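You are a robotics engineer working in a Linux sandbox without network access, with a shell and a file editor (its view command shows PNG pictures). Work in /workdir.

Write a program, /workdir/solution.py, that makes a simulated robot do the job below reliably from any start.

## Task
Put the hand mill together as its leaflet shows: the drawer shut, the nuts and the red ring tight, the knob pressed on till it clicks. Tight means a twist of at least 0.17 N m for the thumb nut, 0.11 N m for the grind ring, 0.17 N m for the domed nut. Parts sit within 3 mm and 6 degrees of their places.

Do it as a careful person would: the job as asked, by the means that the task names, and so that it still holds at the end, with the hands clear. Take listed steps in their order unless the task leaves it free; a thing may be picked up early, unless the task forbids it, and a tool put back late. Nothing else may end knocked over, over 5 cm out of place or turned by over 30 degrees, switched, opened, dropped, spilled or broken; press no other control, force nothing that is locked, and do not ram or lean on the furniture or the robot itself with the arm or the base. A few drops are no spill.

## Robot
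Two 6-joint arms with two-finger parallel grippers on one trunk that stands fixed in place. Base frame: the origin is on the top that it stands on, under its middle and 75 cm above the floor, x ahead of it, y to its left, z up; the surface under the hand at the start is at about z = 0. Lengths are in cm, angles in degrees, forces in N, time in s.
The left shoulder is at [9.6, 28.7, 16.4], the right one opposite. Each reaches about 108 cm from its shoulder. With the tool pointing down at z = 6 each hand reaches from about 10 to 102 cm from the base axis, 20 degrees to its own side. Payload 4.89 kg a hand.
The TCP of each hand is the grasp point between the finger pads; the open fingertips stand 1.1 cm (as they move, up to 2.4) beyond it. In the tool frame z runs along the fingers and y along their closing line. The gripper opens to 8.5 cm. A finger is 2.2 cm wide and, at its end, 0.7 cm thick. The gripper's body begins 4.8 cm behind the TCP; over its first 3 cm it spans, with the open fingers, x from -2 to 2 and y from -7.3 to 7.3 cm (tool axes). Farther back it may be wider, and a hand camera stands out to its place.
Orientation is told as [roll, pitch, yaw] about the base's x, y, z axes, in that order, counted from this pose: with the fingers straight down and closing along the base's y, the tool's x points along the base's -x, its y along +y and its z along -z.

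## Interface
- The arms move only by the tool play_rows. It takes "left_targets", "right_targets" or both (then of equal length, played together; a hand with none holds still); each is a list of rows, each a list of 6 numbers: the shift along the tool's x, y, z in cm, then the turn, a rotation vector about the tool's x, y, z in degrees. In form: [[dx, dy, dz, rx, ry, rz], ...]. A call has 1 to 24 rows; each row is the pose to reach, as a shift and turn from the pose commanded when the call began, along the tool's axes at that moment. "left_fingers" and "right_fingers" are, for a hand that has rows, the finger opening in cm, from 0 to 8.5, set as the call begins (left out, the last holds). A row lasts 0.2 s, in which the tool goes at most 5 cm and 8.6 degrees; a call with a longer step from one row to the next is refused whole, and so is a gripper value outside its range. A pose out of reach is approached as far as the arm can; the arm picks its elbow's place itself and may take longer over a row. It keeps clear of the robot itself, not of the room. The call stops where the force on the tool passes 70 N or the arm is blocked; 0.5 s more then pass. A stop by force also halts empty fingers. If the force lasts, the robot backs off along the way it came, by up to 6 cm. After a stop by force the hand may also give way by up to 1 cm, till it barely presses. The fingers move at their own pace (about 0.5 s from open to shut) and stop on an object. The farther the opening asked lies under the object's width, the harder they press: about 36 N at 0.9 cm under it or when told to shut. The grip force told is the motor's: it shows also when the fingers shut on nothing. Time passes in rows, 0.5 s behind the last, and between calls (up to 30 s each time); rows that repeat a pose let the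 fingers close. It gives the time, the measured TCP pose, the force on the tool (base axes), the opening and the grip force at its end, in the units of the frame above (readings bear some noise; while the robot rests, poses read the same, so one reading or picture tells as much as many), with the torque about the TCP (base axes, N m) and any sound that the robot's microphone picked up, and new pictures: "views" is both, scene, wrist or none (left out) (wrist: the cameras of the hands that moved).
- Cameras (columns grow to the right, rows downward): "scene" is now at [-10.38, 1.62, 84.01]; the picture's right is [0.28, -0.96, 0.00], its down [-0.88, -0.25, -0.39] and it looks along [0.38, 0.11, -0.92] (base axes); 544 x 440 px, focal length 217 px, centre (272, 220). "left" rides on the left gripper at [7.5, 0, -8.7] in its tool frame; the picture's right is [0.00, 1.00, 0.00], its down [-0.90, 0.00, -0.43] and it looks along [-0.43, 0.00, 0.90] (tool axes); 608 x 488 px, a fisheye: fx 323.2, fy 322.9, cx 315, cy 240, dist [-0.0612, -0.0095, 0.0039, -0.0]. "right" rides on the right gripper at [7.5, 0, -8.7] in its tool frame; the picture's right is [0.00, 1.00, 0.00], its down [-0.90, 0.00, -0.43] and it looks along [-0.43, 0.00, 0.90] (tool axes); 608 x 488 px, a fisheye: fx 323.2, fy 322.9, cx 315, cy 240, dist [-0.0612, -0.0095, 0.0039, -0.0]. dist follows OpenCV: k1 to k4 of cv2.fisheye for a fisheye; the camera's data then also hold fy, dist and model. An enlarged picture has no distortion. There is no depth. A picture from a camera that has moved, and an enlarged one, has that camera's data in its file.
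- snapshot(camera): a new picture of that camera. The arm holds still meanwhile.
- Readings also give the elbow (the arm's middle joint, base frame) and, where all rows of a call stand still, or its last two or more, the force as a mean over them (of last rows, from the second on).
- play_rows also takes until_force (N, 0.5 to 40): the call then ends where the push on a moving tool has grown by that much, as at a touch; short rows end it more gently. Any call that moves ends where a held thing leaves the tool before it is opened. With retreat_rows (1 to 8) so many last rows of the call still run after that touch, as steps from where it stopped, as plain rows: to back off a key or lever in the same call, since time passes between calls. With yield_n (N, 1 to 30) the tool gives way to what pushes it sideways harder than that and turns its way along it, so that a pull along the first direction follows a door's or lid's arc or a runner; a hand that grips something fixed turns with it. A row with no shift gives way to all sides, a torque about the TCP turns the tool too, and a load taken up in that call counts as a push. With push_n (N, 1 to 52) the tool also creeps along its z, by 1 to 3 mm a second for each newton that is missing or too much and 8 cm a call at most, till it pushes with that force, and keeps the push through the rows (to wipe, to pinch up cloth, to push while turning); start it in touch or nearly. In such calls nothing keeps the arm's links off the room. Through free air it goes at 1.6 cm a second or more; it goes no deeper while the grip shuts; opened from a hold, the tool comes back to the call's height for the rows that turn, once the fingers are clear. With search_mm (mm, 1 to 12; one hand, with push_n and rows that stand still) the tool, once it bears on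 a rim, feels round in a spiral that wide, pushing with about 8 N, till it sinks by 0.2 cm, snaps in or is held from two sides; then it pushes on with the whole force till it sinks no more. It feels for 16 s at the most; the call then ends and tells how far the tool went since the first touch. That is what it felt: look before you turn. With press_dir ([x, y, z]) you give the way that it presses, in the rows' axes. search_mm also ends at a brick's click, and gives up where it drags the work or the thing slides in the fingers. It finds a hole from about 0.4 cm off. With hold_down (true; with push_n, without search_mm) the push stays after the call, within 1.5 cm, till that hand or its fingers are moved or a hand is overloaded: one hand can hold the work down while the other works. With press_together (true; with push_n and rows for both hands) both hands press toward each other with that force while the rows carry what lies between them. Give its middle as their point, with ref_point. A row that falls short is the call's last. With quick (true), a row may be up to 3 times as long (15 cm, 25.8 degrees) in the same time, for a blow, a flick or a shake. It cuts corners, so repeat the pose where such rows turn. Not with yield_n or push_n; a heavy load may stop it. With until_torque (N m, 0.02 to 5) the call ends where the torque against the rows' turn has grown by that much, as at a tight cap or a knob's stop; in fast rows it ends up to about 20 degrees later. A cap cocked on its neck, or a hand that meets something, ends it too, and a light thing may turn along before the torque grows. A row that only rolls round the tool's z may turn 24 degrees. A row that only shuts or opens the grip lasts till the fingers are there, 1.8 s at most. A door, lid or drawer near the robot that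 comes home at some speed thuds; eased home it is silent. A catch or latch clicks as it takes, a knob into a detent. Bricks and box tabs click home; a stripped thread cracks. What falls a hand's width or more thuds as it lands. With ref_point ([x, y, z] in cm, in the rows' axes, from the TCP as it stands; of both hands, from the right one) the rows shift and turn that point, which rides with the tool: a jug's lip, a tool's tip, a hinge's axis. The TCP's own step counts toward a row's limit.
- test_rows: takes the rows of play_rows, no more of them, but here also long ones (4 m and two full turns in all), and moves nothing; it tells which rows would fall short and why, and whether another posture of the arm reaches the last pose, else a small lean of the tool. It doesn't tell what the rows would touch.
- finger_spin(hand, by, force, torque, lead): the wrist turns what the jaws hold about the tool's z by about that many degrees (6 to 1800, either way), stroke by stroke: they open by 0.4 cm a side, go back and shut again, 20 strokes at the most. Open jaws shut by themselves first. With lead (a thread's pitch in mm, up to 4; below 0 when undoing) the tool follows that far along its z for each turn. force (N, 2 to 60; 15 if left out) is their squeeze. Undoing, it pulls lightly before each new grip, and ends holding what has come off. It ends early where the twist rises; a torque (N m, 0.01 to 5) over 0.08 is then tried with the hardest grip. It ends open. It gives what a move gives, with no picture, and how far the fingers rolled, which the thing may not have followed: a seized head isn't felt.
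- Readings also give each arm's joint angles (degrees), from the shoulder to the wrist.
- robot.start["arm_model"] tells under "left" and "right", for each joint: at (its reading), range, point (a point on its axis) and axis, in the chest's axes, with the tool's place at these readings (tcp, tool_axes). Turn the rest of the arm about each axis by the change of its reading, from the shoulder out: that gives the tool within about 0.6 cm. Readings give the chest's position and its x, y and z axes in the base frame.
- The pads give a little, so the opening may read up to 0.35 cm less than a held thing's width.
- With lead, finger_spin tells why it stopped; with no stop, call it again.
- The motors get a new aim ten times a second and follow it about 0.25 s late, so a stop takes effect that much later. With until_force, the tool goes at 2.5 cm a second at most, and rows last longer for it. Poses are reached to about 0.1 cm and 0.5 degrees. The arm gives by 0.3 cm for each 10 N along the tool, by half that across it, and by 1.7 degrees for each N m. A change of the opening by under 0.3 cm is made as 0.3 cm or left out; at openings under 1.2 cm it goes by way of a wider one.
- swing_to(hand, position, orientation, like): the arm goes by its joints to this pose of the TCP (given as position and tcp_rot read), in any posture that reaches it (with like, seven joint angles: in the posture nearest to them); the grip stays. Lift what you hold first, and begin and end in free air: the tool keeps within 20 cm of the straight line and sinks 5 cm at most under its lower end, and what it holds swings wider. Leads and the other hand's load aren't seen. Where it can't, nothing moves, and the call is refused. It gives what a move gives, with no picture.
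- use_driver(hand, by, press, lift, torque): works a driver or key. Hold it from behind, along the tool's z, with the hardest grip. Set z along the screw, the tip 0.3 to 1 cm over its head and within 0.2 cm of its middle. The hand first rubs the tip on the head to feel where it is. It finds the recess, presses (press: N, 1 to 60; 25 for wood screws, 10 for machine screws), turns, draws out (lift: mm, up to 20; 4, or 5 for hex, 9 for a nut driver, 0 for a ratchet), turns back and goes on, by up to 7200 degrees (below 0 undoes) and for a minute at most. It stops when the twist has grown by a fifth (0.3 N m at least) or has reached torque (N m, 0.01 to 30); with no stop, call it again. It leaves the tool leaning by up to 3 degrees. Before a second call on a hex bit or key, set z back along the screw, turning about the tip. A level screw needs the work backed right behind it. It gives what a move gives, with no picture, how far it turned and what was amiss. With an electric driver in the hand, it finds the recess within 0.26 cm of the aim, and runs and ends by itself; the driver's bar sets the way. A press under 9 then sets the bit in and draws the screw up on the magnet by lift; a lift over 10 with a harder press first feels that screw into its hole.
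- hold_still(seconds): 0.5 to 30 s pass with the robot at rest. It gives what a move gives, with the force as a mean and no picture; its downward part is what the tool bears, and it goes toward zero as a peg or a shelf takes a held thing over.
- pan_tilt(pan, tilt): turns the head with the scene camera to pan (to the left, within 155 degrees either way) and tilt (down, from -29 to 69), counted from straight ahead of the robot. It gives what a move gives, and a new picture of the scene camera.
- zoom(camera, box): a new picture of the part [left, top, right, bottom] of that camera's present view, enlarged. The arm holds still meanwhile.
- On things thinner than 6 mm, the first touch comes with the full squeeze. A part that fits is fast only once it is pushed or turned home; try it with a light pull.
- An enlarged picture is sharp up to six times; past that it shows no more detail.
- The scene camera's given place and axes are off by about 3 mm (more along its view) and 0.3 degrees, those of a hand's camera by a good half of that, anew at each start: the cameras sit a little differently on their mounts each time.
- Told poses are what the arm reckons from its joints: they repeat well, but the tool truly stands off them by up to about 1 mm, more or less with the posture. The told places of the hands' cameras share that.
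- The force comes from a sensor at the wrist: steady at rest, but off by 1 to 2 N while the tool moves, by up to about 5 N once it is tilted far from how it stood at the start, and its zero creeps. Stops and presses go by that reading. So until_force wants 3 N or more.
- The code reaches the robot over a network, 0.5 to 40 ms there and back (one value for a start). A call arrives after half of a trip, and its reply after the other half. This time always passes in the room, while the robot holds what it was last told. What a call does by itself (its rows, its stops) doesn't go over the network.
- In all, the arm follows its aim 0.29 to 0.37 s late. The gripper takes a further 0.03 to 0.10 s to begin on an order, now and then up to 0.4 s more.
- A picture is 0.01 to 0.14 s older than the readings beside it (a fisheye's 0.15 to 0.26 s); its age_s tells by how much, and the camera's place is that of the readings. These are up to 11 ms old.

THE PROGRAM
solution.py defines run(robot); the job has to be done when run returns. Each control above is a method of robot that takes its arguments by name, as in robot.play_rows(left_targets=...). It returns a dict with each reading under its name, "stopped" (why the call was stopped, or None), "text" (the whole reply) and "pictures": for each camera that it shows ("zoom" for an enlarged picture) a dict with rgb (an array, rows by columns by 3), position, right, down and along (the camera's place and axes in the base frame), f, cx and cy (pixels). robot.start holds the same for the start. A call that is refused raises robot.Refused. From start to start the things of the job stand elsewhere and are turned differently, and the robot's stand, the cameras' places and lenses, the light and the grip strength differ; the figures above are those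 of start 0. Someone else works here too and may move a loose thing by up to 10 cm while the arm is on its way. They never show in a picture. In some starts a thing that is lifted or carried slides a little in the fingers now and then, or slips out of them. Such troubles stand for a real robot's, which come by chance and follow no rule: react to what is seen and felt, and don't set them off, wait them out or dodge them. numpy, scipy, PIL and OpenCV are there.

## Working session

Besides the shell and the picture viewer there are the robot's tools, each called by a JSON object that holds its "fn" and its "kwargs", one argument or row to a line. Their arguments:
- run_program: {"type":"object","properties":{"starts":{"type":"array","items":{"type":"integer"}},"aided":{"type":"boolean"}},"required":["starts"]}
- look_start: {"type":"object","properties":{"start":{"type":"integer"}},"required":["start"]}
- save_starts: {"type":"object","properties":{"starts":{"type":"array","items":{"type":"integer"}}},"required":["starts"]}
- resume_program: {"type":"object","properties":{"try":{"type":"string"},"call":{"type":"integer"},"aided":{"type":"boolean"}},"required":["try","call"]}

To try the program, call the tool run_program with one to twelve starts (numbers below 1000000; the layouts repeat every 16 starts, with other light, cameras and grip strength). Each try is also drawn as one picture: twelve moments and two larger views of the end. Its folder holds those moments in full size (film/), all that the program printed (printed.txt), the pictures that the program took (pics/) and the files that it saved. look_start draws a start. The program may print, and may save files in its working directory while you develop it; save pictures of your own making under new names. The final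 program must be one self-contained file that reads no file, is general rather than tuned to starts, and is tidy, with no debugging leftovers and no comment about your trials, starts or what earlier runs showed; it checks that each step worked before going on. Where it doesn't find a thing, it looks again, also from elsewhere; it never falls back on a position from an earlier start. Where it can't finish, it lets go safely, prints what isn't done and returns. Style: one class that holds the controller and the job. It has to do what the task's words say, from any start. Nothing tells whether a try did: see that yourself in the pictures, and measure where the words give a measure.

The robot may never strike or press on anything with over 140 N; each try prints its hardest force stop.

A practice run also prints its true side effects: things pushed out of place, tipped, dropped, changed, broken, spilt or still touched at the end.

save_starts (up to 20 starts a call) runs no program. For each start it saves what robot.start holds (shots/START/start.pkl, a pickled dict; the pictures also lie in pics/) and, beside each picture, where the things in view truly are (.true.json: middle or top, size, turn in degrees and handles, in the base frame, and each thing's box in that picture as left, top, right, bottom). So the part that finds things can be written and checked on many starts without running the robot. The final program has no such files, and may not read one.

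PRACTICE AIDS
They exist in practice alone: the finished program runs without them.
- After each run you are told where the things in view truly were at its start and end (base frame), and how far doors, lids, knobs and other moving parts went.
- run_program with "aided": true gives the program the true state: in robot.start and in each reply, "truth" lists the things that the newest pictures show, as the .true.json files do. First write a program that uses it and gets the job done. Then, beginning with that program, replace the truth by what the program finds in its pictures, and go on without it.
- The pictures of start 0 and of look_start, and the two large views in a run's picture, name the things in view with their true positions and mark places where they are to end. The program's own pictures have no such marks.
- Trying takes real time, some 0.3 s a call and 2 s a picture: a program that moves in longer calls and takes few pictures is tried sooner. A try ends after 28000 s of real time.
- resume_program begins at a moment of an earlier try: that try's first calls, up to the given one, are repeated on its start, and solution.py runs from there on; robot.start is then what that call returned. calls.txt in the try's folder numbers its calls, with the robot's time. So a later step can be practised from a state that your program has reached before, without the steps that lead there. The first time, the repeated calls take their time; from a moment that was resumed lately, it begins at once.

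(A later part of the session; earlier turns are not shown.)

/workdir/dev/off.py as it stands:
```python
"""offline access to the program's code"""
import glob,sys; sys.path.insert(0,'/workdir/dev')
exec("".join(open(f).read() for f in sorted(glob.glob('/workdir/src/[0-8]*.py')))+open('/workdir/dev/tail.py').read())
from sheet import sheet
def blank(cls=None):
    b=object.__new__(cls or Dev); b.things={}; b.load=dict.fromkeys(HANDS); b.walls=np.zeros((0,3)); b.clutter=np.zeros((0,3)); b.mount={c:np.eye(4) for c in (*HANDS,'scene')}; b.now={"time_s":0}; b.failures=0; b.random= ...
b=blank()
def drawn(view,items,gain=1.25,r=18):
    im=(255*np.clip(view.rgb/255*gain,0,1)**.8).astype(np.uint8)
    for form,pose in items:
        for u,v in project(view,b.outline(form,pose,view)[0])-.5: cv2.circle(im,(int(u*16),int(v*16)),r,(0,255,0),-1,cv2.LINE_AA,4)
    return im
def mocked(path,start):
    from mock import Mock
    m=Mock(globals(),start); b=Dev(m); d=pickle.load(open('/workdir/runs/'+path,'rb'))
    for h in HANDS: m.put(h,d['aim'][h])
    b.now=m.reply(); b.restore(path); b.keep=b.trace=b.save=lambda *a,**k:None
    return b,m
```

{"fn": "run_program", "kwargs": {
  "starts": [174,175,176,177,178,179,180,181,182,183,184,188],
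  "aided": true
}}

```text
start 174: the program ran to its end; ended at 2303 s after 993 calls; force stops 0; side effects: none; picture: runs/066_start174/film.png
truly, at the start (base frame, cm): mill case middle [38.6, 22.3, 6.9], turned -174.0 degrees; grounds drawer middle [21.9, 17.6, 1.9], turned -56.0 degrees; mill spindle middle [40.3, -14.5, 6.8], turned -90.0 degrees; cone burr middle [39.6, -5.9, 2.3], turned 29.0 degrees; ring burr middle [24.1, 36.1, 0.9], turned 147.0 degrees; bean hopper middle [26.5, 45.1, 2.1], turned 175.0 degrees; bearing bridge middle [50.6, 49.9, 0.9], turned 64.0 degrees; mill spring middle [53.9, -11.6, 0.6], turned -70.0 degrees; spring collar middle [48.4, 4.1, 0.4], turned 132.0 degrees; mill crank middle [24.9, -16.1, 1.1], turned 111.0 degrees; thumb nut middle [41.8, 5.7, 1.1], turned 0.0 degrees; thumb nut middle [32.3, -19.8, 0.7], turned -60.0 degrees; grind ring middle [19.9, -4.2, 0.7], turned -19.0 degrees; domed nut middle [21.9, -6.7, 0.9], turned 142.0 degrees; crank knob middle [45.4, -20.8, 1.5], turned -40.0 degrees; mill parts board middle [34.8, -6.5, 1.1], turned -90.0 degrees
truly, at the end (base frame, cm): mill case middle [38.7, 22.1, 6.9], turned -175.0 degrees; grounds drawer middle [38.6, 23.3, 2.9], turned -175.0 degrees; mill spindle middle [38.7, 22.1, 11.8], turned -85.0 degrees; cone burr middle [38.7, 22.1, 7.5], turned 48.0 degrees; ring burr middle [38.7, 22.1, 7.5], turned -119.0 degrees; bean hopper middle [38.8, 22.1, 9.7], turned 155.0 degrees; bearing bridge middle [38.7, 22.1, 12.7], turned 5.0 degrees; mill spring middle [38.7, 22.1, 14.7], turned -34.0 degrees; spring collar middle [38.7, 22.1, 15.7], turned 146.0 degrees; mill crank middle [35.0, 21.8, 17.2], turned -175.0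 degrees; thumb nut middle [44.0, 22.6, 13.3], turned -100.0 degrees; thumb nut middle [33.4, 21.6, 13.3], turned -27.0 degrees; grind ring middle [38.7, 22.1, 13.4], turned 64.0 degrees; domed nut middle [38.7, 22.1, 17.9], turned -49.0 degrees; crank knob middle [31.1, 21.4, 18.3], turned -155.0 degrees; dispenser tap leaflet middle [64.2, -45.0, 13.3], turned -90.0 degrees
truly, parts that move: pizza box lid flap turns from 90 (shut) to 0 (open) degrees: 0 at the start, 0 to 0 on the way, 0 at the end; pizza box left lid wing turns from 90 (shut) to 0 (open) degrees: 0 at the start, 0 to 0 on the way, 0 at the end
trying again: the burr did not come up
trying again: the dome did not come up
trying again: the right hand did not arrive: stopped in row 22 (right hand): the held thing left the tool; the
trying again: the knob did not come up
The hand mill is put together.

start 175: the program ran to its end; ended at 1737 s after 767 calls; force stops 0; side effects: none; picture: runs/066_start175/film.png
truly, at the start (base frame, cm): mill case middle [36.8, 10.1, 6.9], turned 138.0 degrees; grounds drawer middle [23.2, 32.2, 1.9], turned 26.0 degrees; mill spindle middle [38.7, -21.1, 6.8], turned -90.0 degrees; cone burr middle [50.2, -7.1, 0.9], turned -29.0 degrees; ring burr middle [22.1, 44.6, 0.9], turned -66.0 degrees; bean hopper middle [21.0, 5.1, 2.1], turned -63.0 degrees; bearing bridge middle [57.7, 38.5, 0.9], turned -178.0 degrees; mill spring middle [26.3, -22.9, 2.0], turned -135.0 degrees; spring collar middle [51.2, -18.9, 0.4], turned 88.0 degrees; mill crank middle [21.2, -14.0, 1.1], turned -55.0 degrees; thumb nut middle [46.0, -1.9, 0.7], turned -15.0 degrees; thumb nut middle [49.1, 12.4, 0.7], turned -109.0 degrees; grind ring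 middle [22.6, -5.4, 0.7], turned 31.0 degrees; domed nut middle [37.1, -15.0, 2.3], turned 127.0 degrees; crank knob middle [32.8, -23.2, 2.9], turned 70.0 degrees; mill parts board middle [33.2, -13.1, 1.1], turned -90.0 degrees
truly, at the end (base frame, cm): mill case middle [36.7, 10.0, 6.9], turned 135.0 degrees; grounds drawer middle [37.5, 10.9, 2.9], turned 135.0 degrees; mill spindle middle [36.7, 10.0, 11.8], turned -46.0 degrees; cone burr middle [36.7, 10.0, 7.5], turned -59.0 degrees; ring burr middle [36.7, 10.0, 7.5], turned 168.0 degrees; bean hopper middle [36.7, 10.0, 9.7], turned -36.0 degrees; bearing bridge middle [36.8, 10.0, 12.7], turned 135.0 degrees; mill spring middle [36.8, 10.0, 14.7], turned -71.0 degrees; spring collar middle [36.7, 10.0, 15.7], turned 122.0 degrees; mill crank middle [34.1, 12.6, 17.2], turned 135.0 degrees; thumb nut middle [40.5, 6.2, 13.3], turned -55.0 degrees; thumb nut middle [33.0, 13.8, 13.3], turned 41.0 degrees; grind ring middle [36.8, 10.0, 13.4], turned 64.0 degrees; domed nut middle [36.7, 10.0, 17.9], turned 96.0 degrees; crank knob middle [31.4, 15.3, 18.3], turned 60.0 degrees
truly, parts that move: pizza box lid flap turns from 90 (shut) to 0 (open) degrees: 0 at the start, 0 to 0 on the way, 0 at the end
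trying again: the left hand did not arrive: stopped in row 5 (left hand): the held thing left the tool; the co
trying again: the left hand did not arrive: stopped in row 12 (left hand): the held thing left the tool; the c
The hand mill is put together.

start 176: the program ran to its end; ended at 769 s after 337 calls; force stops 0; side effects: mill hopper is still touched; picture: runs/066_start176/film.png
truly, at the start (base frame, cm): mill case middle [32.0, 9.6, 6.9], turned -90.0 degrees; grounds drawer middle [14.9, 19.7, 1.9], turned 104.0 degrees; mill spindle middle [40.3, -19.5, 6.8], turned -90.0 degrees; cone burr middle [47.2, 18.5, 0.9], turned -140.0 degrees; ring burr middle [37.9, 22.3, 0.9], turned 6.0 degrees; bean hopper middle [17.6, 33.6, 2.1], turned 178.0 degrees; bearing bridge middle [30.9, 36.1, 0.9], turned 14.0 degrees; mill spring middle [33.9, -5.8, 2.0], turned 103.0 degrees; mill crank middle [46.4, -14.7, 1.1], turned 82.0 degrees; thumb nut middle [43.5, 3.4, 0.7], turned 156.0 degrees; grind ring middle [21.1, -12.1, 0.7], turned -67.0 degrees; domed nut middle [51.6, -1.8, 0.9], turned 15.0 degrees; crank knob middle [28.8, -26.1, 1.5], turned 108.0 degrees; dispenser tap leaflet middle [64.2, -50.0, 13.3], turned -90.0 degrees; hand mill leaflet middle [64.2, 13.0, 13.3], turned -90.0 degrees; mill parts board middle [34.8, -11.5, 1.1], turned -90.0 degrees
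truly, at the end (base frame, cm): mill case middle [32.1, 9.6, 6.9], turned -89.0 degrees; grounds drawer middle [30.9, 9.6, 2.9], turned -89.0 degrees; mill spindle middle [32.1, 9.6, 11.8], turned -51.0 degrees; cone burr middle [32.1, 9.6, 7.5], turned -118.0 degrees; ring burr middle [32.1, 9.5, 7.5], turned 25.0 degrees; bean hopper middle [48.6, 33.3, 41.8], turned -124.0 degrees; bearing bridge middle [30.9, 36.1, 0.9], turned 14.0 degrees; mill spring middle [33.9, -5.8, 2.0], turned 103.0 degrees; spring collar middle [12.6, -14.9, 0.4], turned -154.0 degrees; mill crank middle [46.4, -14.7, 1.1], turned 82.0 degrees; thumb nut middle [43.5, 3.4, 0.7], turned 156.0 degrees; thumb nut middle [22.7, 0.6, 0.7], turned 12.0 degrees; grind ring middle [21.1, -12.1, 0.7], turned -67.0 degrees; domed nut middle [51.6, -1.8, 0.9], turned 15.0 degrees; crank knob middle [28.8, -26.1, 1.5], turned 108.0 degrees; hand mill leaflet middle [64.2, 13.0, 13.3], turned -90.0 degrees
truly, parts that move: pizza box lid flap turns from 90 (shut) to 0 (open) degrees: 0 at the start, 0 to 0 on the way, 0 at the end
trying again: the hopper does not go onto its place
trying again: the left hand did not arrive: None
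trying again: the left hand did not arrive: None
trying again: the left hand did not arrive: None
trying again: the left hand did not arrive: None
trying again: the left hand did not arrive: None
trying again: the left hand did not arrive: None
Stopped because the left hand did not arrive: None. Not done: put the hopper in; put the bridge in; screw the
trying again: the left hand did not arrive: None
trying again: the left hand did not arrive: None
trying again: the left hand did not arrive: None
trying again: the left hand did not arrive: None
trying again: the left hand did not arrive: None
trying again: the left hand did not arrive: None
trying again: the left hand did not arrive: None

start 177: the program ran to its end; ended at 1451 s after 666 calls; force stops 0; side effects: none; picture: runs/066_start177/film.png
truly, at the start (base frame, cm): mill case middle [32.4, 13.8, 6.9], turned -85.0 degrees; grounds drawer middle [21.6, 30.5, 1.9], turned 150.0 degrees; mill spindle middle [38.4, -15.1, 6.8], turned -89.0 degrees; cone burr middle [51.1, 17.5, 0.9], turned -118.0 degrees; ring burr middle [43.6, 27.3, 0.9], turned -126.0 degrees; bean hopper middle [27.8, 48.3, 2.1], turned 74.0 degrees; bearing bridge middle [50.7, 47.8, 0.9], turned 161.0 degrees; mill spring middle [32.8, -26.7, 0.6], turned -32.0 degrees; spring collar middle [37.1, -28.7, 0.4], turned -89.0 degrees; mill crank middle [48.9, -18.7, 1.1], turned -111.0 degrees; thumb nut middle [40.9, -1.6, 2.1], turned -121.0 degrees; thumb nut middle [27.7, -7.8, 2.1], turned 16.0 degrees; grind ring middle [22.1, -12.6, 0.7], turned -175.0 degrees; domed nut middle [49.6, 6.5, 0.9], turned 43.0 degrees; crank knob middle [41.9, -24.1, 1.5], turned -176.0 degrees; hand mill leaflet middle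 [64.2, 18.0, 13.3], turned -90.0 degrees
truly, at the end (base frame, cm): mill case middle [32.6, 13.6, 6.9], turned -89.0 degrees; grounds drawer middle [31.3, 13.7, 2.9], turned -89.0 degrees; mill spindle middle [32.6, 13.6, 11.8], turned -90.0 degrees; cone burr middle [32.6, 13.6, 7.5], turned 14.0 degrees; ring burr middle [32.5, 13.7, 7.5], turned -94.0 degrees; bean hopper middle [32.5, 13.8, 9.7], turned 22.0 degrees; bearing bridge middle [32.6, 13.7, 12.7], turned 91.0 degrees; mill spring middle [32.6, 13.6, 14.7], turned 0.0 degrees; spring collar middle [32.6, 13.6, 15.7], turned -142.0 degrees; mill crank middle [32.6, 9.9, 17.2], turned -90.0 degrees; thumb nut middle [32.5, 18.9, 13.3], turned -125.0 degrees; thumb nut middle [32.6, 8.3, 13.3], turned 6.0 degrees; grind ring middle [32.6, 13.7, 13.4], turned 155.0 degrees; domed nut middle [32.6, 13.6, 17.9], turned -2.0 degrees; crank knob middle [32.5, 6.0, 18.3], turned -164.0 degrees; dispenser tap leaflet middle [64.2, -45.0, 13.3], turned -90.0 degrees
truly, parts that move: pizza box lid flap turns from 90 (shut) to 0 (open) degrees: 0 at the start, 0 to 0 on the way, 0 at the end
trying again: the cone has slipped
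The hand mill is put together.

start 178: the program ran to its end; ended at 1594 s after 692 calls; force stops 0; side effects: none; picture: runs/066_start178/film.png
truly, at the start (base frame, cm): mill case middle [26.7, 14.5, 6.9], turned 97.0 degrees; grounds drawer middle [42.7, 14.1, 1.9], turned 103.0 degrees; mill spindle middle [42.8, -14.8, 6.8], turned -93.0 degrees; cone burr middle [40.3, 31.6, 0.9], turned 156.0 degrees; ring burr middle [39.5, 42.2, 0.9], turned -154.0 degrees; bean hopper middle [22.4, 48.8, 2.1], turned 51.0 degrees; bearing bridge middle [32.0, 33.2, 0.9], turned -89.0 degrees; mill spring middle [21.6, -2.0, 0.6], turned 30.0 degrees; spring collar middle [23.9, -23.0, 0.4], turned -23.0 degrees; mill crank middle [38.1, -24.8, 1.1], turned 45.0 degrees; thumb nut middle [50.9, -3.1, 0.7], turned -159.0 degrees; thumb nut middle [45.4, -21.0, 0.7], turned 7.0 degrees; grind ring middle [21.1, 26.7, 0.7], turned -76.0 degrees; domed nut middle [19.1, 2.4, 0.9], turned 80.0 degrees; crank knob middle [36.8, -3.2, 2.9], turned 59.0 degrees; mill parts board middle [37.6, -6.6, 1.1], turned -93.0 degrees
truly, at the end (base frame, cm): mill case middle [26.5, 14.5, 6.9], turned 97.0 degrees; grounds drawer middle [27.7, 14.7, 2.9], turned 97.0 degrees; mill spindle middle [26.5, 14.4, 11.8], turned 2.0 degrees; cone burr middle [26.5, 14.5, 7.5], turned -108.0 degrees; ring burr middle [26.5, 14.5, 7.5], turned -132.0 degrees; bean hopper middle [26.5, 14.6, 9.7], turned 7.0 degrees; bearing bridge middle [26.5, 14.4, 12.7], turned -83.0 degrees; mill spring middle [26.5, 14.4, 14.7], turned 29.0 degrees; spring collar middle [26.5, 14.4, 15.7], turned 7.0 degrees; mill crank middle [26.0, 18.1, 17.3], turned 96.0 degrees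; thumb nut middle [25.9, 19.7, 13.3], turned -153.0 degrees; thumb nut middle [27.1, 9.2, 13.3], turned 31.0 degrees; grind ring middle [26.5, 14.4, 13.4], turned -46.0 degrees; domed nut middle [26.4, 14.4, 17.9], turned 138.0 degrees; crank knob middle [25.6, 21.9, 18.4], turned 131.0 degrees; dispenser tap leaflet middle [64.2, -45.0, 13.3], turned -90.0 degrees
truly, parts that move: pizza box lid flap turns from 90 (shut) to 0 (open) degrees: 0 at the start, 0 to 0 on the way, 0 at the end
trying again: there is no way to take the spring
The hand mill is put together.

start 179: the program ran to its end; ended at 1570 s after 690 calls; force stops 0; side effects: none; picture: runs/066_start179/film.png
truly, at the start (base frame, cm): mill case middle [39.4, 17.4, 6.9], turned 149.0 degrees; grounds drawer middle [18.6, 25.0, 1.9], turned 123.0 degrees; mill spindle middle [37.3, -23.8, 6.8], turned -92.0 degrees; cone burr middle [20.7, 7.8, 0.9], turned 108.0 degrees; ring burr middle [36.9, 42.8, 0.9], turned -115.0 degrees; bean hopper middle [27.6, 43.2, 2.1], turned -159.0 degrees; bearing bridge middle [49.2, 40.4, 0.9], turned 93.0 degrees; mill spring middle [21.5, 15.3, 0.6], turned 159.0 degrees; spring collar middle [21.4, -11.4, 0.4], turned 167.0 degrees; mill crank middle [48.8, -4.8, 1.1], turned 48.0 degrees; thumb nut middle [25.8, -27.6, 0.7], turned -168.0 degrees; thumb nut middle [22.8, -0.9, 0.7], turned 7.0 degrees; grind ring middle [32.2, -10.4, 2.1], turned -176.0 degrees; domed nut middle [39.8, -18.6, 2.3], turned -167.0 degrees; crank knob middle [30.1, 4.6, 1.5], turned -160.0 degrees; hand mill leaflet middle [64.1, 19.9, 13.3], turned -89.0 degrees
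truly, at the end (base frame, cm): mill case middle [39.1, 17.5, 6.9], turned 149.0 degrees; grounds drawer middle [39.8, 18.5, 2.9], turned 149.0 degrees; mill spindle middle [39.1, 17.5, 11.8], turned -121.0 degrees; cone burr middle [39.0, 17.4, 7.5], turned 64.0 degrees; ring burr middle [39.1, 17.4, 7.5], turned 150.0 degrees; bean hopper middle [39.0, 17.5, 9.7], turned 164.0 degrees; bearing bridge middle [39.1, 17.4, 12.7], turned -31.0 degrees; mill spring middle [39.1, 17.4, 14.7], turned 137.0 degrees; spring collar middle [39.1, 17.4, 15.7], turned 159.0 degrees; mill crank middle [35.9, 19.4, 17.2], turned 149.0 degrees; thumb nut middle [43.6, 14.7, 13.3], turned -124.0 degrees; thumb nut middle [34.5, 20.2, 13.3], turned -6.0 degrees; grind ring middle [39.1, 17.4, 13.4], turned 152.0 degrees; domed nut middle [39.1, 17.5, 17.9], turned -173.0 degrees; crank knob middle [32.6, 21.4, 18.3], turned 167.0 degrees
truly, parts that move: pizza box lid flap turns from 90 (shut) to 0 (open) degrees: 0 at the start, 0 to 0 on the way, 0 at the end
The hand mill is put together.

start 180: the program ran to its end; ended at 2460 s after 914 calls; force stops 0; side effects: none; picture: runs/066_start180/film.png
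truly, at the start (base frame, cm): mill case middle [44.3, 16.2, 6.9], turned -72.0 degrees; grounds drawer middle [23.8, 20.6, 1.9], turned 132.0 degrees; mill spindle middle [40.3, -14.5, 6.8], turned -90.0 degrees; cone burr middle [31.4, 5.8, 0.9], turned 167.0 degrees; ring burr middle [41.1, 29.0, 0.9], turned 159.0 degrees; bean hopper middle [30.5, 34.8, 2.1], turned 6.0 degrees; bearing bridge middle [41.2, 48.6, 0.9], turned -99.0 degrees; mill spring middle [50.1, 3.2, 0.6], turned -138.0 degrees; spring collar middle [22.1, -12.5, 0.4], turned 97.0 degrees; mill crank middle [45.9, -21.8, 1.1], turned -145.0 degrees; thumb nut middle [23.8, 5.0, 0.7], turned 103.0 degrees; thumb nut middle [46.3, -9.9, 0.7], turned 38.0 degrees; grind ring middle [19.6, -1.5, 0.7], turned -110.0 degrees; domed nut middle [38.5, 0.6, 2.3], turned -47.0 degrees; crank knob middle [23.2, -0.8, 1.3], turned 160.0 degrees; hand mill leaflet middle [63.8, 17.4, 13.3], turned -91.0 degrees
truly, at the end (base frame, cm): mill case middle [44.3, 16.2, 6.9], turned -72.0 degrees; grounds drawer middle [23.8, 20.6, 1.9], turned 132.0 degrees; mill spindle middle [40.3, -14.5, 6.8], turned -90.0 degrees; cone burr middle [24.1, 20.7, 1.3], turned 143.0 degrees; ring burr middle [41.1, 29.0, 0.9], turned 159.0 degrees; bean hopper middle [30.5, 34.8, 2.1], turned 6.0 degrees; bearing bridge middle [41.2, 48.6, 0.9], turned -99.0 degrees; mill spring middle [50.1, 3.2, 0.6], turned -138.0 degrees; spring collar middle [22.1, -12.5, 0.4], turned 97.0 degrees; mill crank middle [45.9, -21.8, 1.1], turned -145.0 degrees; thumb nut middle [23.8, 5.0, 0.7], turned 103.0 degrees; thumb nut middle [46.3, -9.9, 0.7], turned 38.0 degrees; grind ring middle [19.6, -1.5, 0.7], turned -110.0 degrees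; domed nut middle [38.5, 0.6, 2.3], turned -47.0 degrees; crank knob middle [23.2, -0.8, 1.3], turned 160.0 degrees; dispenser tap leaflet middle [64.2, -45.0, 13.3], turned -90.0 degrees
truly, parts that move: pizza box lid flap turns from 90 (shut) to 0 (open) degrees: 0 at the start, 0 to 0 on the way, 0 at the end; pizza box right lid wing turns from 90 (shut) to 0 (open) degrees: 0 at the start, 0 to 0 on the way, 0 at the end
trying again: the right hand did not arrive: stopped in row 8 (right hand): the held thing left the tool; the
trying again: the cone is nowhere to be seen
trying again: the cone is nowhere to be seen
trying again: the cone is nowhere to be seen
trying again: the cone is nowhere to be seen
trying again: the cone is nowhere to be seen
trying again: the cone is nowhere to be seen
Stopped because the cone is nowhere to be seen. Not done: make room; put the drawer in; shut the drawer; put t

start 181: the program ran to its end; ended at 1650 s after 749 calls; force stops 0; side effects: none; picture: runs/066_start181/film.png
truly, at the start (base frame, cm): mill case middle [35.2, 12.7, 6.9], turned 23.0 degrees; grounds drawer middle [6.9, 21.2, 1.9], turned -166.0 degrees; mill spindle middle [40.3, -19.5, 6.8], turned -90.0 degrees; cone burr middle [32.1, 28.5, 0.9], turned -162.0 degrees; ring burr middle [48.8, 17.1, 0.9], turned 29.0 degrees; bean hopper middle [42.6, 43.1, 2.1], turned 85.0 degrees; bearing bridge middle [41.7, 32.0, 0.9], turned 162.0 degrees; mill spring middle [14.6, 6.5, 0.6], turned -156.0 degrees; spring collar middle [46.7, -2.8, 0.4], turned -52.0 degrees; mill crank middle [36.5, -29.3, 1.1], turned 175.0 degrees; thumb nut middle [21.3, 11.4, 0.7], turned 6.0 degrees; thumb nut middle [37.3, -9.1, 2.1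], turned -175.0 degrees; grind ring middle [48.5, 2.5, 0.7], turned 177.0 degrees; domed nut middle [33.4, -24.6, 0.9], turned -23.0 degrees; crank knob middle [47.9, -10.3, 1.5], turned 123.0 degrees; hand mill leaflet middle [64.2, 13.0, 13.3], turned -90.0 degrees
truly, at the end (base frame, cm): mill case middle [37.8, 8.3, 6.9], turned -177.0 degrees; grounds drawer middle [37.8, 9.6, 2.9], turned -177.0 degrees; mill spindle middle [37.8, 8.3, 11.8], turned -88.0 degrees; cone burr middle [37.8, 8.4, 7.5], turned 111.0 degrees; ring burr middle [37.7, 8.4, 7.5], turned -16.0 degrees; bean hopper middle [37.7, 8.4, 9.7], turned 76.0 degrees; bearing bridge middle [37.9, 8.3, 12.7], turned -177.0 degrees; mill spring middle [37.8, 8.4, 14.7], turned -177.0 degrees; spring collar middle [37.8, 8.3, 15.7], turned -35.0 degrees; mill crank middle [34.1, 8.2, 17.3], turned -178.0 degrees; thumb nut middle [32.5, 8.1, 13.3], turned -50.0 degrees; thumb nut middle [43.1, 8.6, 13.3], turned -176.0 degrees; grind ring middle [37.9, 8.3, 13.4], turned -170.0 degrees; domed nut middle [37.8, 8.4, 17.9], turned -50.0 degrees; crank knob middle [30.2, 8.1, 18.4], turned 109.0 degrees
truly, parts that move: pizza box lid flap turns from 90 (shut) to 0 (open) degrees: 0 at the start, 0 to 0 on the way, 0 at the end
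The hand mill is put together.

start 182: the program ran to its end; ended at 1403 s after 626 calls; force stops 0; side effects: none; picture: runs/066_start182/film.png
truly, at the start (base frame, cm): mill case middle [35.0, 10.2, 6.9], turned -78.0 degrees; grounds drawer middle [26.9, 25.4, 1.9], turned 101.0 degrees; mill spindle middle [41.7, -19.2, 6.8], turned -91.0 degrees; cone burr middle [18.9, -2.9, 0.9], turned 145.0 degrees; ring burr middle [38.9, 25.1, 0.9], turned 79.0 degrees; bean hopper middle [24.1, 40.3, 2.1], turned 92.0 degrees; bearing bridge middle [46.2, 39.7, 0.9], turned -178.0 degrees; mill spring middle [20.3, 14.7, 0.6], turned 95.0 degrees; spring collar middle [51.5, -25.7, 0.4], turned -162.0 degrees; mill crank middle [48.6, 4.0, 1.1], turned -100.0 degrees; thumb nut middle [28.4, -21.5, 2.1], turned 102.0 degrees; thumb nut middle [23.7, -4.2, 0.7], turned -27.0 degrees; grind ring middle [50.7, -6.6, 0.7], turned 57.0 degrees; domed nut middle [41.1, -11.5, 2.3], turned 58.0 degrees; crank knob middle [22.1, -12.2, 1.5], turned 101.0 degrees; hand mill leaflet middle [64.2, 13.0, 13.3], turned -90.0 degrees
truly, at the end (base frame, cm): mill case middle [35.4, 10.3, 6.9], turned -79.0 degrees; grounds drawer middle [34.2, 10.0, 2.9], turned -79.0 degrees; mill spindle middle [35.4, 10.3, 11.8], turned -79.0 degrees; cone burr middle [35.4, 10.3, 7.5], turned 97.0 degrees; ring burr middle [35.4, 10.3, 7.5], turned 89.0 degrees; bean hopper middle [35.4, 10.2, 9.7], turned 52.0 degrees; bearing bridge middle [35.4, 10.4, 12.7], turned 101.0 degrees; mill spring middle [35.5, 10.4, 14.7], turned 68.0 degrees; spring collar middle [35.4, 10.3, 15.7], turned -84.0 degrees; mill crank middle [36.1, 6.7, 17.2], turned -79.0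 degrees; thumb nut middle [34.4, 15.5, 13.3], turned 112.0 degrees; thumb nut middle [36.4, 5.1, 13.3], turned -107.0 degrees; grind ring middle [35.4, 10.4, 13.4], turned 17.0 degrees; domed nut middle [35.4, 10.3, 17.9], turned 36.0 degrees; crank knob middle [36.8, 2.9, 18.3], turned 89.0 degrees
truly, parts that move: pizza box lid flap turns from 90 (shut) to 0 (open) degrees: 0 at the start, 0 to 0 on the way, 0 at the end
The hand mill is put together.

start 183: the program ran to its end; ended at 1495 s after 669 calls; force stops 0; side effects: none; picture: runs/066_start183/film.png
truly, at the start (base frame, cm): mill case middle [26.9, 24.4, 6.9], turned 122.0 degrees; grounds drawer middle [44.4, 23.6, 1.9], turned -113.0 degrees; mill spindle middle [40.3, -19.5, 6.8], turned -90.0 degrees; cone burr middle [49.9, -15.4, 0.9], turned 40.0 degrees; ring burr middle [48.9, -1.5, 0.9], turned 115.0 degrees; bean hopper middle [33.7, 41.6, 2.1], turned 101.0 degrees; bearing bridge middle [49.3, 44.2, 0.9], turned 113.0 degrees; mill spring middle [12.7, -1.7, 0.6], turned 179.0 degrees; spring collar middle [48.6, -21.9, 0.4], turned -164.0 degrees; mill crank middle [20.0, -6.7, 1.1], turned -16.0 degrees; thumb nut middle [30.9, 0.4, 0.7], turned 103.0 degrees; thumb nut middle [42.9, 14.3, 0.7], turned 12.0 degrees; grind ring middle [33.5, 9.2, 0.7], turned 1.0 degrees; domed nut middle [20.1, 6.7, 0.9], turned -148.0 degrees; crank knob middle [29.4, -25.3, 1.5], turned 73.0 degrees; hand mill leaflet middle [64.2, 13.0, 13.3], turned -90.0 degrees
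truly, at the end (base frame, cm): mill case middle [26.4, 24.1, 6.9], turned 119.0 degrees; grounds drawer middle [27.5, 24.7, 2.9], turned 119.0 degrees; mill spindle middle [26.4, 24.2, 11.8], turned 118.0 degrees; cone burr middle [26.5, 24.2, 7.5], turned -169.0 degrees; ring burr middle [26.4, 24.1, 7.5], turned 84.0 degrees; bean hopper middle [26.4, 24.1, 9.7], turned 60.0 degrees; bearing bridge middle [26.5, 24.1, 12.7], turned 119.0 degrees; mill spring middle [26.5, 24.1, 14.7], turned -119.0 degrees; spring collar middle [26.4, 24.2, 15.7], turned -110.0 degrees; mill crank middle [24.6, 27.4, 17.2], turned 119.0 degrees; thumb nut middle [29.0, 19.5, 13.3], turned 132.0 degrees; thumb nut middle [23.9, 28.8, 13.3], turned -1.0 degrees; grind ring middle [26.5, 24.1, 13.4], turned 24.0 degrees; domed nut middle [26.4, 24.2, 17.9], turned 17.0 degrees; crank knob middle [22.8, 30.8, 18.3], turned -103.0 degrees
truly, parts that move: pizza box lid flap turns from 90 (shut) to 0 (open) degrees: 0 at the start, 0 to 0 on the way, 0 at the end
The hand mill is put together.

start 184: the program ran to its end; ended at 548 s after 223 calls; force stops 0; side effects: none; picture: runs/066_start184/film.png
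truly, at the start (base frame, cm): mill case middle [35.4, 8.8, 6.9], turned 70.0 degrees; grounds drawer middle [19.3, 28.0, 1.9], turned 148.0 degrees; mill spindle middle [40.4, -22.7, 6.8], turned -94.0 degrees; cone burr middle [44.4, -25.8, 1.5], turned -144.0 degrees; ring burr middle [38.8, 29.1, 0.9], turned -43.0 degrees; bean hopper middle [32.3, 38.6, 2.1], turned 91.0 degrees; bearing bridge middle [33.9, 47.9, 0.9], turned 179.0 degrees; mill spring middle [17.6, -4.5, 0.6], turned -144.0 degrees; spring collar middle [47.8, -1.8, 0.4], turned 101.0 degrees; mill crank middle [19.5, 4.2, 1.1], turned 135.0 degrees; thumb nut middle [30.3, -28.6, 0.7], turned -158.0 degrees; thumb nut middle [47.8, 8.8, 0.7], turned 82.0 degrees; grind ring middle [45.6, 24.3, 0.7], turned -3.0 degrees; domed nut middle [30.4, -16.4, 2.3], turned 61.0 degrees; crank knob middle [25.4, -17.9, 1.5], turned 43.0 degrees; pizza box lid flap middle [38.5, 58.5, 0.2], turned to 0.0 degrees (shut 90.0, open 0.0)
truly, at the end (base frame, cm): mill case middle [33.6, 9.8, 6.9], turned 111.0 degrees; grounds drawer middle [39.7, 12.0, 2.9], turned 109.0 degrees; mill spindle middle [40.4, -22.7, 6.8], turned -94.0 degrees; cone burr middle [44.4, -25.8, 1.5], turned -144.0 degrees; ring burr middle [38.8, 29.1, 0.9], turned -43.0 degrees; bean hopper middle [32.3, 38.6, 2.1], turned 91.0 degrees; bearing bridge middle [33.9, 47.9, 0.9], turned 179.0 degrees; mill spring middle [17.6, -4.5, 0.6], turned -144.0 degrees; spring collar middle [47.8, -1.8, 0.4], turned 101.0 degrees; mill crank middle [19.5, 4.2, 1.1], turned 135.0 degrees; thumb nut middle [30.3, -28.6, 0.7], turned -158.0 degrees; thumb nut middle [47.8, 8.8, 0.7], turned 82.0 degrees; grind ring middle [45.6, 24.3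, 0.7], turned -3.0 degrees; domed nut middle [30.4, -16.4, 2.3], turned 61.0 degrees; crank knob middle [25.4, -17.9, 1.5], turned 43.0 degrees
truly, parts that move: pizza box lid flap turns from 90 (shut) to 0 (open) degrees: 0 at the start, 0 to 0 on the way, 0 at the end
trying again: there is no room to push the drawer
trying again: there is no room to push the drawer
trying again: there is no room to push the drawer
trying again: there is no room to push the drawer
trying again: there is no room to push the drawer
trying again: there is no room to push the drawer
trying again: there is no room to push the drawer
Stopped because there is no room to push the drawer. Not done: shut the drawer; put the spindle in; put the co

start 188: the program ran to its end; ended at 1581 s after 716 calls; force stops 0; side effects: none; picture: runs/066_start188/film.png
truly, at the start (base frame, cm): mill case middle [21.1, 30.3, 6.9], turned 144.0 degrees; grounds drawer middle [26.0, 51.2, 1.9], turned 108.0 degrees; mill spindle middle [40.3, 0.5, 6.8], turned -90.0 degrees; cone burr middle [48.0, 41.1, 0.9], turned 31.0 degrees; ring burr middle [46.6, 53.1, 0.9], turned -75.0 degrees; bean hopper middle [11.1, 61.5, 2.1], turned -113.0 degrees; bearing bridge middle [39.9, 61.2, 0.9], turned 174.0 degrees; mill spring middle [38.9, 25.6, 0.6], turned -156.0 degrees; spring collar middle [41.9, 39.8, 0.4], turned -175.0 degrees; mill crank middle [47.7, 21.9, 1.1], turned -71.0 degrees; thumb nut middle [32.0, 14.6, 2.1], turned 31.0 degrees; thumb nut middle [21.0, 1.3, 0.7], turned -41.0 degrees; grind ring middle [45.4, -3.8, 0.7], turned -21.0 degrees; domed nut middle [31.7, -3.3, 1.1], turned 169.0 degrees; crank knob middle [24.9, -4.2, 1.5], turned -83.0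 degrees; mill parts board middle [34.8, 8.5, 1.1], turned -90.0 degrees
truly, at the end (base frame, cm): mill case middle [34.6, 29.3, 6.9], turned -171.0 degrees; grounds drawer middle [34.3, 30.5, 2.9], turned -171.0 degrees; mill spindle middle [34.6, 29.3, 11.8], turned -81.0 degrees; cone burr middle [34.6, 29.3, 7.5], turned -50.0 degrees; ring burr middle [34.5, 29.3, 7.5], turned -124.0 degrees; bean hopper middle [34.5, 29.2, 9.7], turned -149.0 degrees; bearing bridge middle [34.6, 29.3, 12.7], turned -171.0 degrees; mill spring middle [34.7, 29.3, 14.7], turned -165.0 degrees; spring collar middle [34.6, 29.3, 15.7], turned -156.0 degrees; mill crank middle [30.9, 28.7, 17.2], turned -171.0 degrees; thumb nut middle [39.8, 30.1, 13.3], turned -12.0 degrees; thumb nut middle [29.3, 28.5, 13.3], turned -69.0 degrees; grind ring middle [34.6, 29.3, 13.4], turned 104.0 degrees; domed nut middle [34.6, 29.3, 17.9], turned -76.0 degrees; crank knob middle [27.1, 28.1, 18.3], turned -37.0 degrees; hand mill leaflet middle [64.1, 33.9, 13.3], turned -90.0 degrees
truly, parts that move: pizza box lid flap turns from 90 (shut) to 0 (open) degrees: 0 at the start, 0 to 0 on the way, 0 at the end
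trying again: the left hand did not arrive: stopped in row 10 (left hand): the held thing left the tool; the c
trying again: the left hand did not arrive: stopped in row 3 (left hand): the held thing left the tool; the co
The hand mill is put together.
```

```bash
cd /workdir; sed -n '/STEP 8/,$p' runs/066_start176/log.txt | cut -c1-240 | head -48
```

```text
#221 577s/688 STEP 8 put the hopper in
#221 577s/695 plan hopper left lean 30 cost 0.0 [17.49 33.67 3.82 y129.8 t150.0] [32.03 9.53 11.38 y90.4 t150.0]
#223 582s/698 last look hopper [17.55 33.55 0.04 y-20.3 t0.0] share 0.85 moved [ 0.08 -0.15 -0.01] [0.01 0.   0.  ] | true err [ 0.05  0.05 -0.04] yaw 178 tilt 0
#228 591s/703 in hand hopper [17.05 34.13 6.08 y-50.2 t12.7] share 0.38 moved [0.44 0.   0.75] [-0.   12.54 -0.  ] | true err [ 0.15 -0.18 -0.93] yaw 179 tilt 1
#230 596s/711 mill case [32.04 9.58 0.04 y-89.6 t0.0] share 0.79 moved [0.01 0.01 0.03] [-0.01 -0.    0.02] | true err [0.06 0.02 0.  ] yaw -90 tilt 0
#230 596s/711 tip spindle [32.04 9.58 5.40 y-89.6 t0.3] share 0.75 moved [-0.   -0.   -0.03] [-0.23  0.06 -0.  ] | true err [ 0.04 -0.01 -0.  ] yaw -50 tilt 0
#231 596s/712 in hand hopper [32.23 -2.46 20.09 y-89.5 t0.9] share 0.34 moved [-0.01  0.    0.03] [-0.    0.73  0.  ] | true err [ 0.07 -0.4  -0.88] yaw 140 tilt 12
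#236 612s/723 lowered hopper 2.05 [32.13, 9.73, 14.0] [0.0, 16.9, -89.5] F [-0.1, -0.7, 0.3] T [-0.01, 0.0, 0.0] o 7.73 30.4
#238 614s/725 lowered hopper 2.04 [32.12, 9.72, 13.99] [0.0, 16.9, -89.5] F [-0.3, 0.0, 0.7] T [0.0, -0.02, 0.0] o 7.73 29.7
#240 616s/727 lowered hopper 2.01 [32.11, 9.67, 13.96] [0.0, 16.9, -89.5] F [-0.1, -0.6, 0.2] T [0.05, 0.03, 0.0] o 7.73 29.9
#241 620s/730 felt [32.11, 9.61, 13.89] [0.1, 16.6, -89.5] F [-0.4, -1.8, 7.0] T [-0.02, -0.03, -0.01] o 7.67 29.5
#243 622s/731 lowered hopper 1.93 [32.1, 9.72, 13.88] [0.2, 16.4, -89.5] F [0.0, -1.9, 0.3] T [-0.03, 0.01, -0.01] o 7.67 28.8
#245 624s/733 lowered hopper 1.95 [32.13, 9.71, 13.9] [-0.1, 16.9, -89.6] F [-0.1, -0.1, -0.9] T [0.03, -0.01, -0.01] o 7.67 28.8
#247 626s/735 lowered hopper 1.91 [32.14, 9.67, 13.86] [-0.1, 16.8, -89.6] F [-0.4, -0.2, -0.6] T [0.03, -0.04, -0.01] o 7.67 28.4
  STOP 248 play_rows stopped in row 2 (left hand): it sank and bears again, or is held from two sides; the commanded pose is now the measured one
#248 632s/741 felt [32.07, 9.95, 13.26] [0.4, 16.1, -88.9] F [-0.5, -0.6, 1.4] T [0.08, -0.06, -0.02] o 7.67 28.7 the left tool went since the first touch: [-0.06, 0.31, -0.52] stopped in row 2 (left hand): it sank and bears again, or is he
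#250 634s/743 lowered hopper 1.31 [32.09, 9.91, 13.26] [0.4, 16.1, -88.9] F [-0.5, -0.5, 0.6] T [0.06, -0.05, -0.02] o 7.67 28.6
#252 636s/745 lowered hopper 1.31 [32.12, 9.97, 13.26] [0.4, 16.1, -88.9] F [-0.1, -0.5, 0.4] T [0.01, -0.02, -0.01] o 7.67 28.6
#254 639s/748 lowered hopper 1.32 [32.1, 9.94, 13.27] [0.4, 16.4, -89.4] F [0.7, -1.8, -0.4] T [-0.07, -0.07, -0.03] o 7.67 28.6
#257 644s/753 mill case [32.04 9.60 0.03 y-89.6 t0.0] share 0.82 moved [-0.    0.03 -0.01] [ 0.    0.   -0.01] | true err [ 0.06 -0.    0.01] yaw -90 tilt 0
#257 644s/753 tip spindle [32.04 9.60 5.40 y-89.6 t0.2] share 0.69 moved [-0.    0.    0.01] [0.08 0.01 0.  ] | true err [ 0.05 -0.03 -0.  ] yaw -51 tilt 0
#258 644s/754 in hand hopper [32.14 -2.12 19.73 y-89.5 t5.0] share 0.54 moved [0.14 0.01 0.54] [-0.01  4.98 -0.  ] | true err [-0.04 -0.2  -0.42] yaw 146 tilt 2
#264 661s/765 lowered hopper 1.37 [32.07, 9.88, 13.78] [-0.1, 11.7, -89.5] F [0.1, -0.2, 1.1] T [0.0, -0.01, -0.02] o 7.67 28.9
#266 664s/766 lowered hopper 1.33 [32.08, 9.88, 13.74] [-0.2, 11.7, -89.5] F [0.0, -0.3, 0.0] T [0.06, 0.01, -0.01] o 7.67 28.7
#268 666s/768 lowered hopper 1.25 [32.03, 9.83, 13.66] [0.4, 11.8, -89.4] F [-0.1, -0.1, 0.1] T [0.02, -0.05, 0.0] o 7.67 28.7
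#269 669s/772 felt [32.14, 9.84, 13.34] [0.3, 11.8, -89.5] F [0.5, 1.5, 8.3] T [0.02, -0.03, -0.01] o 7.67 28.7
#271 671s/775 lowered hopper 0.96 [32.1, 9.89, 13.37] [0.1, 11.8, -89.5] F [1.1, 0.9, 0.5] T [0.04, -0.06, -0.01] o 7.67 29.0
#273 673s/777 lowered hopper 0.96 [32.05, 9.9, 13.37] [0.4, 11.9, -89.4] F [2.8, 1.3, 0.4] T [0.04, -0.23, -0.03] o 7.67 28.8
#275 676s/779 lowered hopper 0.93 [32.06, 9.9, 13.34] [0.3, 11.9, -89.5] F [2.4, 1.3, 0.4] T [0.02, -0.2, -0.02] o 7.67 29.2
#276 693s/799 felt [32.15, 9.66, 13.32] [0.0, 12.0, -90.2] F [-1.0, 2.2, 5.8] T [0.11, -0.01, 0.02] o 7.64 28.3 the left tool went since the first touch: [0.06, -0.21, 0.01]
#278 695s/801 lowered hopper 0.96 [32.07, 9.66, 13.37] [0.1, 12.0, -89.8] F [0.6, 1.4, 0.5] T [0.11, 0.01, 0.0] o 7.64 28.3
#280 697s/804 lowered hopper 0.96 [32.09, 9.66, 13.37] [0.0, 11.9, -89.8] F [-0.1, 0.4, 0.7] T [-0.01, 0.0, -0.01] o 7.64 28.5
#282 699s/806 lowered hopper 0.92 [32.14, 9.66, 13.33] [0.0, 11.9, -89.8] F [-0.2, -0.5, 0.8] T [0.07, -0.01, -0.01] o 7.64 29.3
trying again: the hopper does not go onto its place
  NOTE 288 left hand out of reach, approached as far as the arm can: row 8 (row 8: the arm would meet the robot's body; short by 0.8 cm and 1.0 degrees)
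trying again: the left hand did not arrive: None
  NOTE 292 left hand out of reach, approached as far as the arm can: row 1 (row 1: the arm would meet the robot's body; short by 3.0 cm and 2.0 degrees)
trying again: the left hand did not arrive: None
  NOTE 296 left hand out of reach, approached as far as the arm can: row 1 (row 1: the arm would meet the robot's body; short by 3.1 cm and 2.0 degrees)
trying again: the left hand did not arrive: None
  NOTE 300 left hand out of reach, approached as far as the arm can: row 1 (row 1: the arm would meet the robot's body; short by 3.1 cm and 2.0 degrees)
trying again: the left hand did not arrive: None
  NOTE 304 left hand out of reach, approached as far as the arm can: row 1 (row 1: the arm would meet the robot's body; short by 3.1 cm and 2.0 degrees)
trying again: the left hand did not arrive: None
  NOTE 308 left hand out of reach, approached as far as the arm can: row 1 (row 1: the arm would meet the robot's body; short by 3.1 cm and 2.0 degrees)
trying again: the left hand did not arrive: None
Stopped because the left hand did not arrive: None. Not done: put the hopper in; put the bridge in; screw the first nut tight; screw the second nut tight; screw the ring tight; put the spring on; put the collar on; put the crank on; screw t
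  NOTE 312 left hand out of reach, approached as far as the arm can: row 1 (row 1: the arm would meet the robot's body; short by 3.1 cm and 2.0 degrees)
```

```bash
cd /workdir; sed -n '/STEP 2/,$p' runs/066_start184/log.txt | cut -c1-240 | head -40
```

```text
#127 355s/548 STEP 2 make room
#127 355s/603 spot [31.81 12.74 0.00 y100.2 t0.0] [('case', True)] ['drawer', 'dome']
#127 355s/649 spot [33.31 9.74 0.00 y115.2 t0.0] [('case', True)] []
#127 355s/649 shift case left 0 [33.53 3.83 11.42 y160.2 t180.0] [35.57 4.94 11.41 y-154.8 t180.0]
#131 395s/660 last look case [35.52 8.74 0.07 y70.2 t0.0] share 0.76 moved [ 0.2  -0.08  0.05] [ 0.04 -0.02  0.06] | true err [-0.13  0.07 -0.03] yaw 70 tilt 0
#136 403s/665 in hand case [35.43 8.62 2.75 y70.1 t0.8] share 0.47 moved [-0.03 -0.06 -0.05] [ 0.49 -0.44 -0.1 ] | true err [-0.15 -0.01 -0.21] yaw 70 tilt 1
#139 410s/672 lowered case 0.83 [35.68, 4.89, 12.19] [0.2, 0.4, 25.2] F [0.4, 0.2, -5.5] T [-0.28, -0.06, -0.01] o 1.2 43.7
#141 412s/673 lowered case 0.80 [35.7, 4.93, 12.15] [0.3, 0.4, 25.2] F [-0.1, 0.4, -5.8] T [-0.33, -0.14, -0.01] o 1.2 43.8
#143 414s/674 lowered case 0.80 [35.71, 4.88, 12.15] [0.3, 0.4, 25.2] F [0.3, 0.4, -5.6] T [-0.31, -0.06, -0.01] o 1.2 43.9
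#147 418s/677 mill case [33.91 9.82 0.10 y109.6 t0.0] share 0.76 moved [ 0.53  0.18 -0.71] [ 0.17  0.11 -5.69] | true err [-0.11 -0.02 -0.06] yaw 109 tilt 0
#147 418s/677 STEP 3 put the drawer in
#147 418s/695 plan drawer right lean 30 [24.38 27.90 5.21 y-122.0 t150.1] [43.60 8.68 6.47 y-160.4 t150.0]
#151 435s/708 last look drawer [18.67 27.27 -0.04 y148.1 t0.1] share 0.72 moved [-0.17  0.07 -0.05] [-0.03 -0.05  0.15] | true err [ 0.16 -0.03  0.05] yaw 148 tilt 0
#156 443s/712 in hand drawer [18.53 27.33 3.96 y148.3 t0.5] share 0.75 moved [0.09 0.04 0.08] [ 0.2   0.33 -0.22] | true err [ 0.18 -0.11  0.06] yaw 148 tilt 0
#158 447s/716 mill case [33.69 9.95 0.01 y109.5 t0.0] share 0.78 moved [-0.22  0.13 -0.09] [-0.01 -0.01 -0.1 ] | true err [ 0.11 -0.15  0.03] yaw 109 tilt 0
#160 449s/718 in hand drawer [45.17 14.13 0.83 y109.6 t4.3] share 0.84 moved [-0.35 -0.03  0.18] [ 0.34 -4.33  0.05] | true err [ 0.11 -0.08  0.12] yaw 109 tilt 5
#162 456s/721 drawer in [43.69, 8.81, 6.48] [0.5, 34.1, 19.2] F [-0.7, 2.1, 0.3] T [0.11, -0.15, -0.11] o 0.39 40.4
#163 456s/722 mill case [33.51 9.92 0.01 y110.9 t0.0] share 0.77 moved [-0.17 -0.04  0.  ] [0.   0.   1.39] | true err [ 0.09 -0.11  0.03] yaw 111 tilt 0
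#165 459s/723 STEP 4 shut the drawer
#168 467s/727 mill case [33.52 9.90 0.02 y111.1 t0.0] share 0.76 moved [ 0.01 -0.01  0.01] [-0.    0.01  0.16] | true err [ 0.08 -0.1   0.02] yaw 111 tilt 0
#169 467s/729 drawer gap drawer [38.63 11.87 1.00 y111.1 t0.0] share 0.34 moved [-0.01  0.18 -0.18] [ 0.01 -0.12  1.55] | true err [ 0.23 -0.19  0.01] yaw 109 tilt 0
trying again: there is no room to push the drawer
#175 474s/732 mill case [33.51 9.89 0.01 y111.1 t0.0] share 0.78 moved [-0.02 -0.01 -0.01] [ 0. -0.  0.] | true err [ 0.09 -0.09  0.03] yaw 111 tilt 0
#176 474s/733 drawer gap drawer [38.62 11.86 0.99 y111.1 t0.0] share 0.37 moved [0. 0. 0.] [ 0.  0. -0.] | true err [ 0.24 -0.18  0.02] yaw 109 tilt 0
trying again: there is no room to push the drawer
#185 494s/741 mill case [33.73 9.79 0.06 y110.7 t0.0] share 0.73 moved [ 0.23 -0.1   0.05] [-0.01 -0.   -0.34] | true err [-0.13  0.01 -0.02] yaw 111 tilt 0
#186 494s/742 drawer gap drawer [38.86 11.72 1.04 y110.7 t0.0] share 0.42 moved [-0.  0.  0.] [0. 0. 0.] | true err [ 0.   -0.04 -0.03] yaw 109 tilt 0
trying again: there is no room to push the drawer
#192 501s/745 mill case [33.65 9.84 0.08 y110.8 t0.0] share 0.76 moved [-0.08  0.05  0.02] [ 0.  -0.   0.1] | true err [-0.05 -0.04 -0.04] yaw 111 tilt 0
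#193 501s/746 drawer gap drawer [38.77 11.79 1.06 y110.8 t0.0] share 0.41 moved [0. 0. 0.] [0. 0. 0.] | true err [ 0.09 -0.11 -0.05] yaw 109 tilt 0
trying again: there is no room to push the drawer
#199 508s/749 mill case [33.62 9.84 0.06 y110.9 t0.0] share 0.74 moved [-0.03 -0.01 -0.02] [ 0.   -0.    0.04] | true err [-0.02 -0.04 -0.02] yaw 111 tilt 0
#200 508s/751 drawer gap drawer [39.87 12.21 1.04 y110.9 t0.0] share 0.28 moved [1.12 0.43 0.  ] [-0. -0. -0.] | true err [-1.01 -0.53 -0.03] yaw 109 tilt 0
trying again: there is no room to push the drawer
#206 515s/754 mill case [33.65 9.84 0.07 y110.9 t0.0] share 0.75 moved [0.03 0.01 0.02] [0.   0.   0.01] | true err [-0.05 -0.04 -0.03] yaw 111 tilt 0
#207 515s/756 drawer gap drawer [39.90 12.22 1.05 y110.9 t0.0] share 0.26 moved [0. 0. 0.] [ 0. -0.  0.] | true err [-1.04 -0.54 -0.04] yaw 109 tilt 0
trying again: there is no room to push the drawer
#216 535s/763 mill case [33.50 9.82 0.06 y111.1 t0.0] share 0.76 moved [-0.16 -0.02 -0.01] [-0.01  0.02  0.21] | true err [ 0.1  -0.02 -0.02] yaw 111 tilt 0
#217 535s/764 drawer gap drawer [39.73 12.23 1.04 y111.1 t0.0] share 0.28 moved [-0.  0.  0.] [ 0.  0. -0.] | true err [-0.87 -0.55 -0.03] yaw 109 tilt 0
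trying again: there is no room to push the drawer
```

```bash
cd /workdir; cat dev/dbg.py | head -20; ls runs/066_start176/dbg | grep -i "in_hand_hopper\|last_look_hopper"; python dev/dbg.py 066_start176 last_look_hopper in_hand_hopper; sed -n 283,293p runs/066_start176/calls.txt; cat dev/hold.py | head -30
```

```text
"""python dev/dbg.py run pattern... : contact sheet of the debug pictures"""
import sys,glob,cv2,os; sys.path.insert(0,'/workdir/dev')
from sheet import sheet
run=glob.glob('/workdir/runs/'+sys.argv[1]+'*')[0]
fs=sorted({f for p in sys.argv[2:] or [''] for f in glob.glob(f'{run}/dbg/*{p}*.jpg')})
n=len(fs); cols=min(n,3 if n<7 else 4 if n<13 else 6)
sheet([cv2.imread(f)[:,:,::-1] for f in fs],[os.path.basename(f)[:-4] for f in fs],'/workdir/pics/a.png',cols=cols,w=min(480,1500//cols),ratio=1); print(n)
136_223_last_look_hopper.jpg
137_last_look_hopper.pkl
138_228_in_hand_hopper.jpg
139_in_hand_hopper.pkl
144_231_in_hand_hopper.jpg
145_in_hand_hopper.pkl
150_258_in_hand_hopper.jpg
151_in_hand_hopper.pkl
4
283 702.2 s play_rows
284 703.5 s play_rows
285 704.6 s play_rows
286 705.9 s play_rows
287 707.0 s play_rows
288 709.9 s play_rows
289 711.2 s play_rows
290 712.5 s play_rows
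291 713.6 s play_rows
292 714.5 s play_rows
293 715.8 s play_rows
"""in-hand fit on saved views"""
exec(open('/workdir/dev/off.py').read())
R={}
for i,f in enumerate(sorted(glob.glob('/workdir/runs/04*/dbg/*in_hand*.pkl'))):
    if i%2!=int(sys.argv[1]): continue
    d=pickle.load(open(f,'rb')); v=d['views'][0]; v.held={}; th=new_thing(d['name'],d['before']); k=th.kind
    T=[t for t in d['truth'] or [] if KIND.get(t['name'])==k]
    if not T: continue
    c=carry(d['before'],th.form.middle); t=min(T,key=lambda t:np.linalg.norm(t['centre']-c))
    if np.linalg.norm(t['centre']-c)>1: continue
    th.pinch=carry(inverse(d['before'])@v.tool,(0,0,1.9)); th.grip=inverse(v.tool)@d['before']; row=[]
    for p,s in ((d['pose'],0),b.fit_load(th,v)): row.append((t['centre']-carry(p,th.form.middle),tilt_of(p),s))
    R.setdefault(k,[]).append([np.r_[np.linalg.norm(r[0][:2]),abs(r[0][2])] for r in row])
    if np.abs(row[0][0]-row[1][0]).max()>.08 or abs(row[0][1]-row[1][1])>1.5 or np.abs(row[1][0]).max()>.27: print(f[14:25],f[30:33],k,'true tilt',t['tilt'],*[f"{e} t{a:.1f} s{s:.2f} |" for e,a,s in row])
print({k:np.sqrt(np.mean(np.square(r),0)).round(2).tolist() for k,r in R.items()})
```

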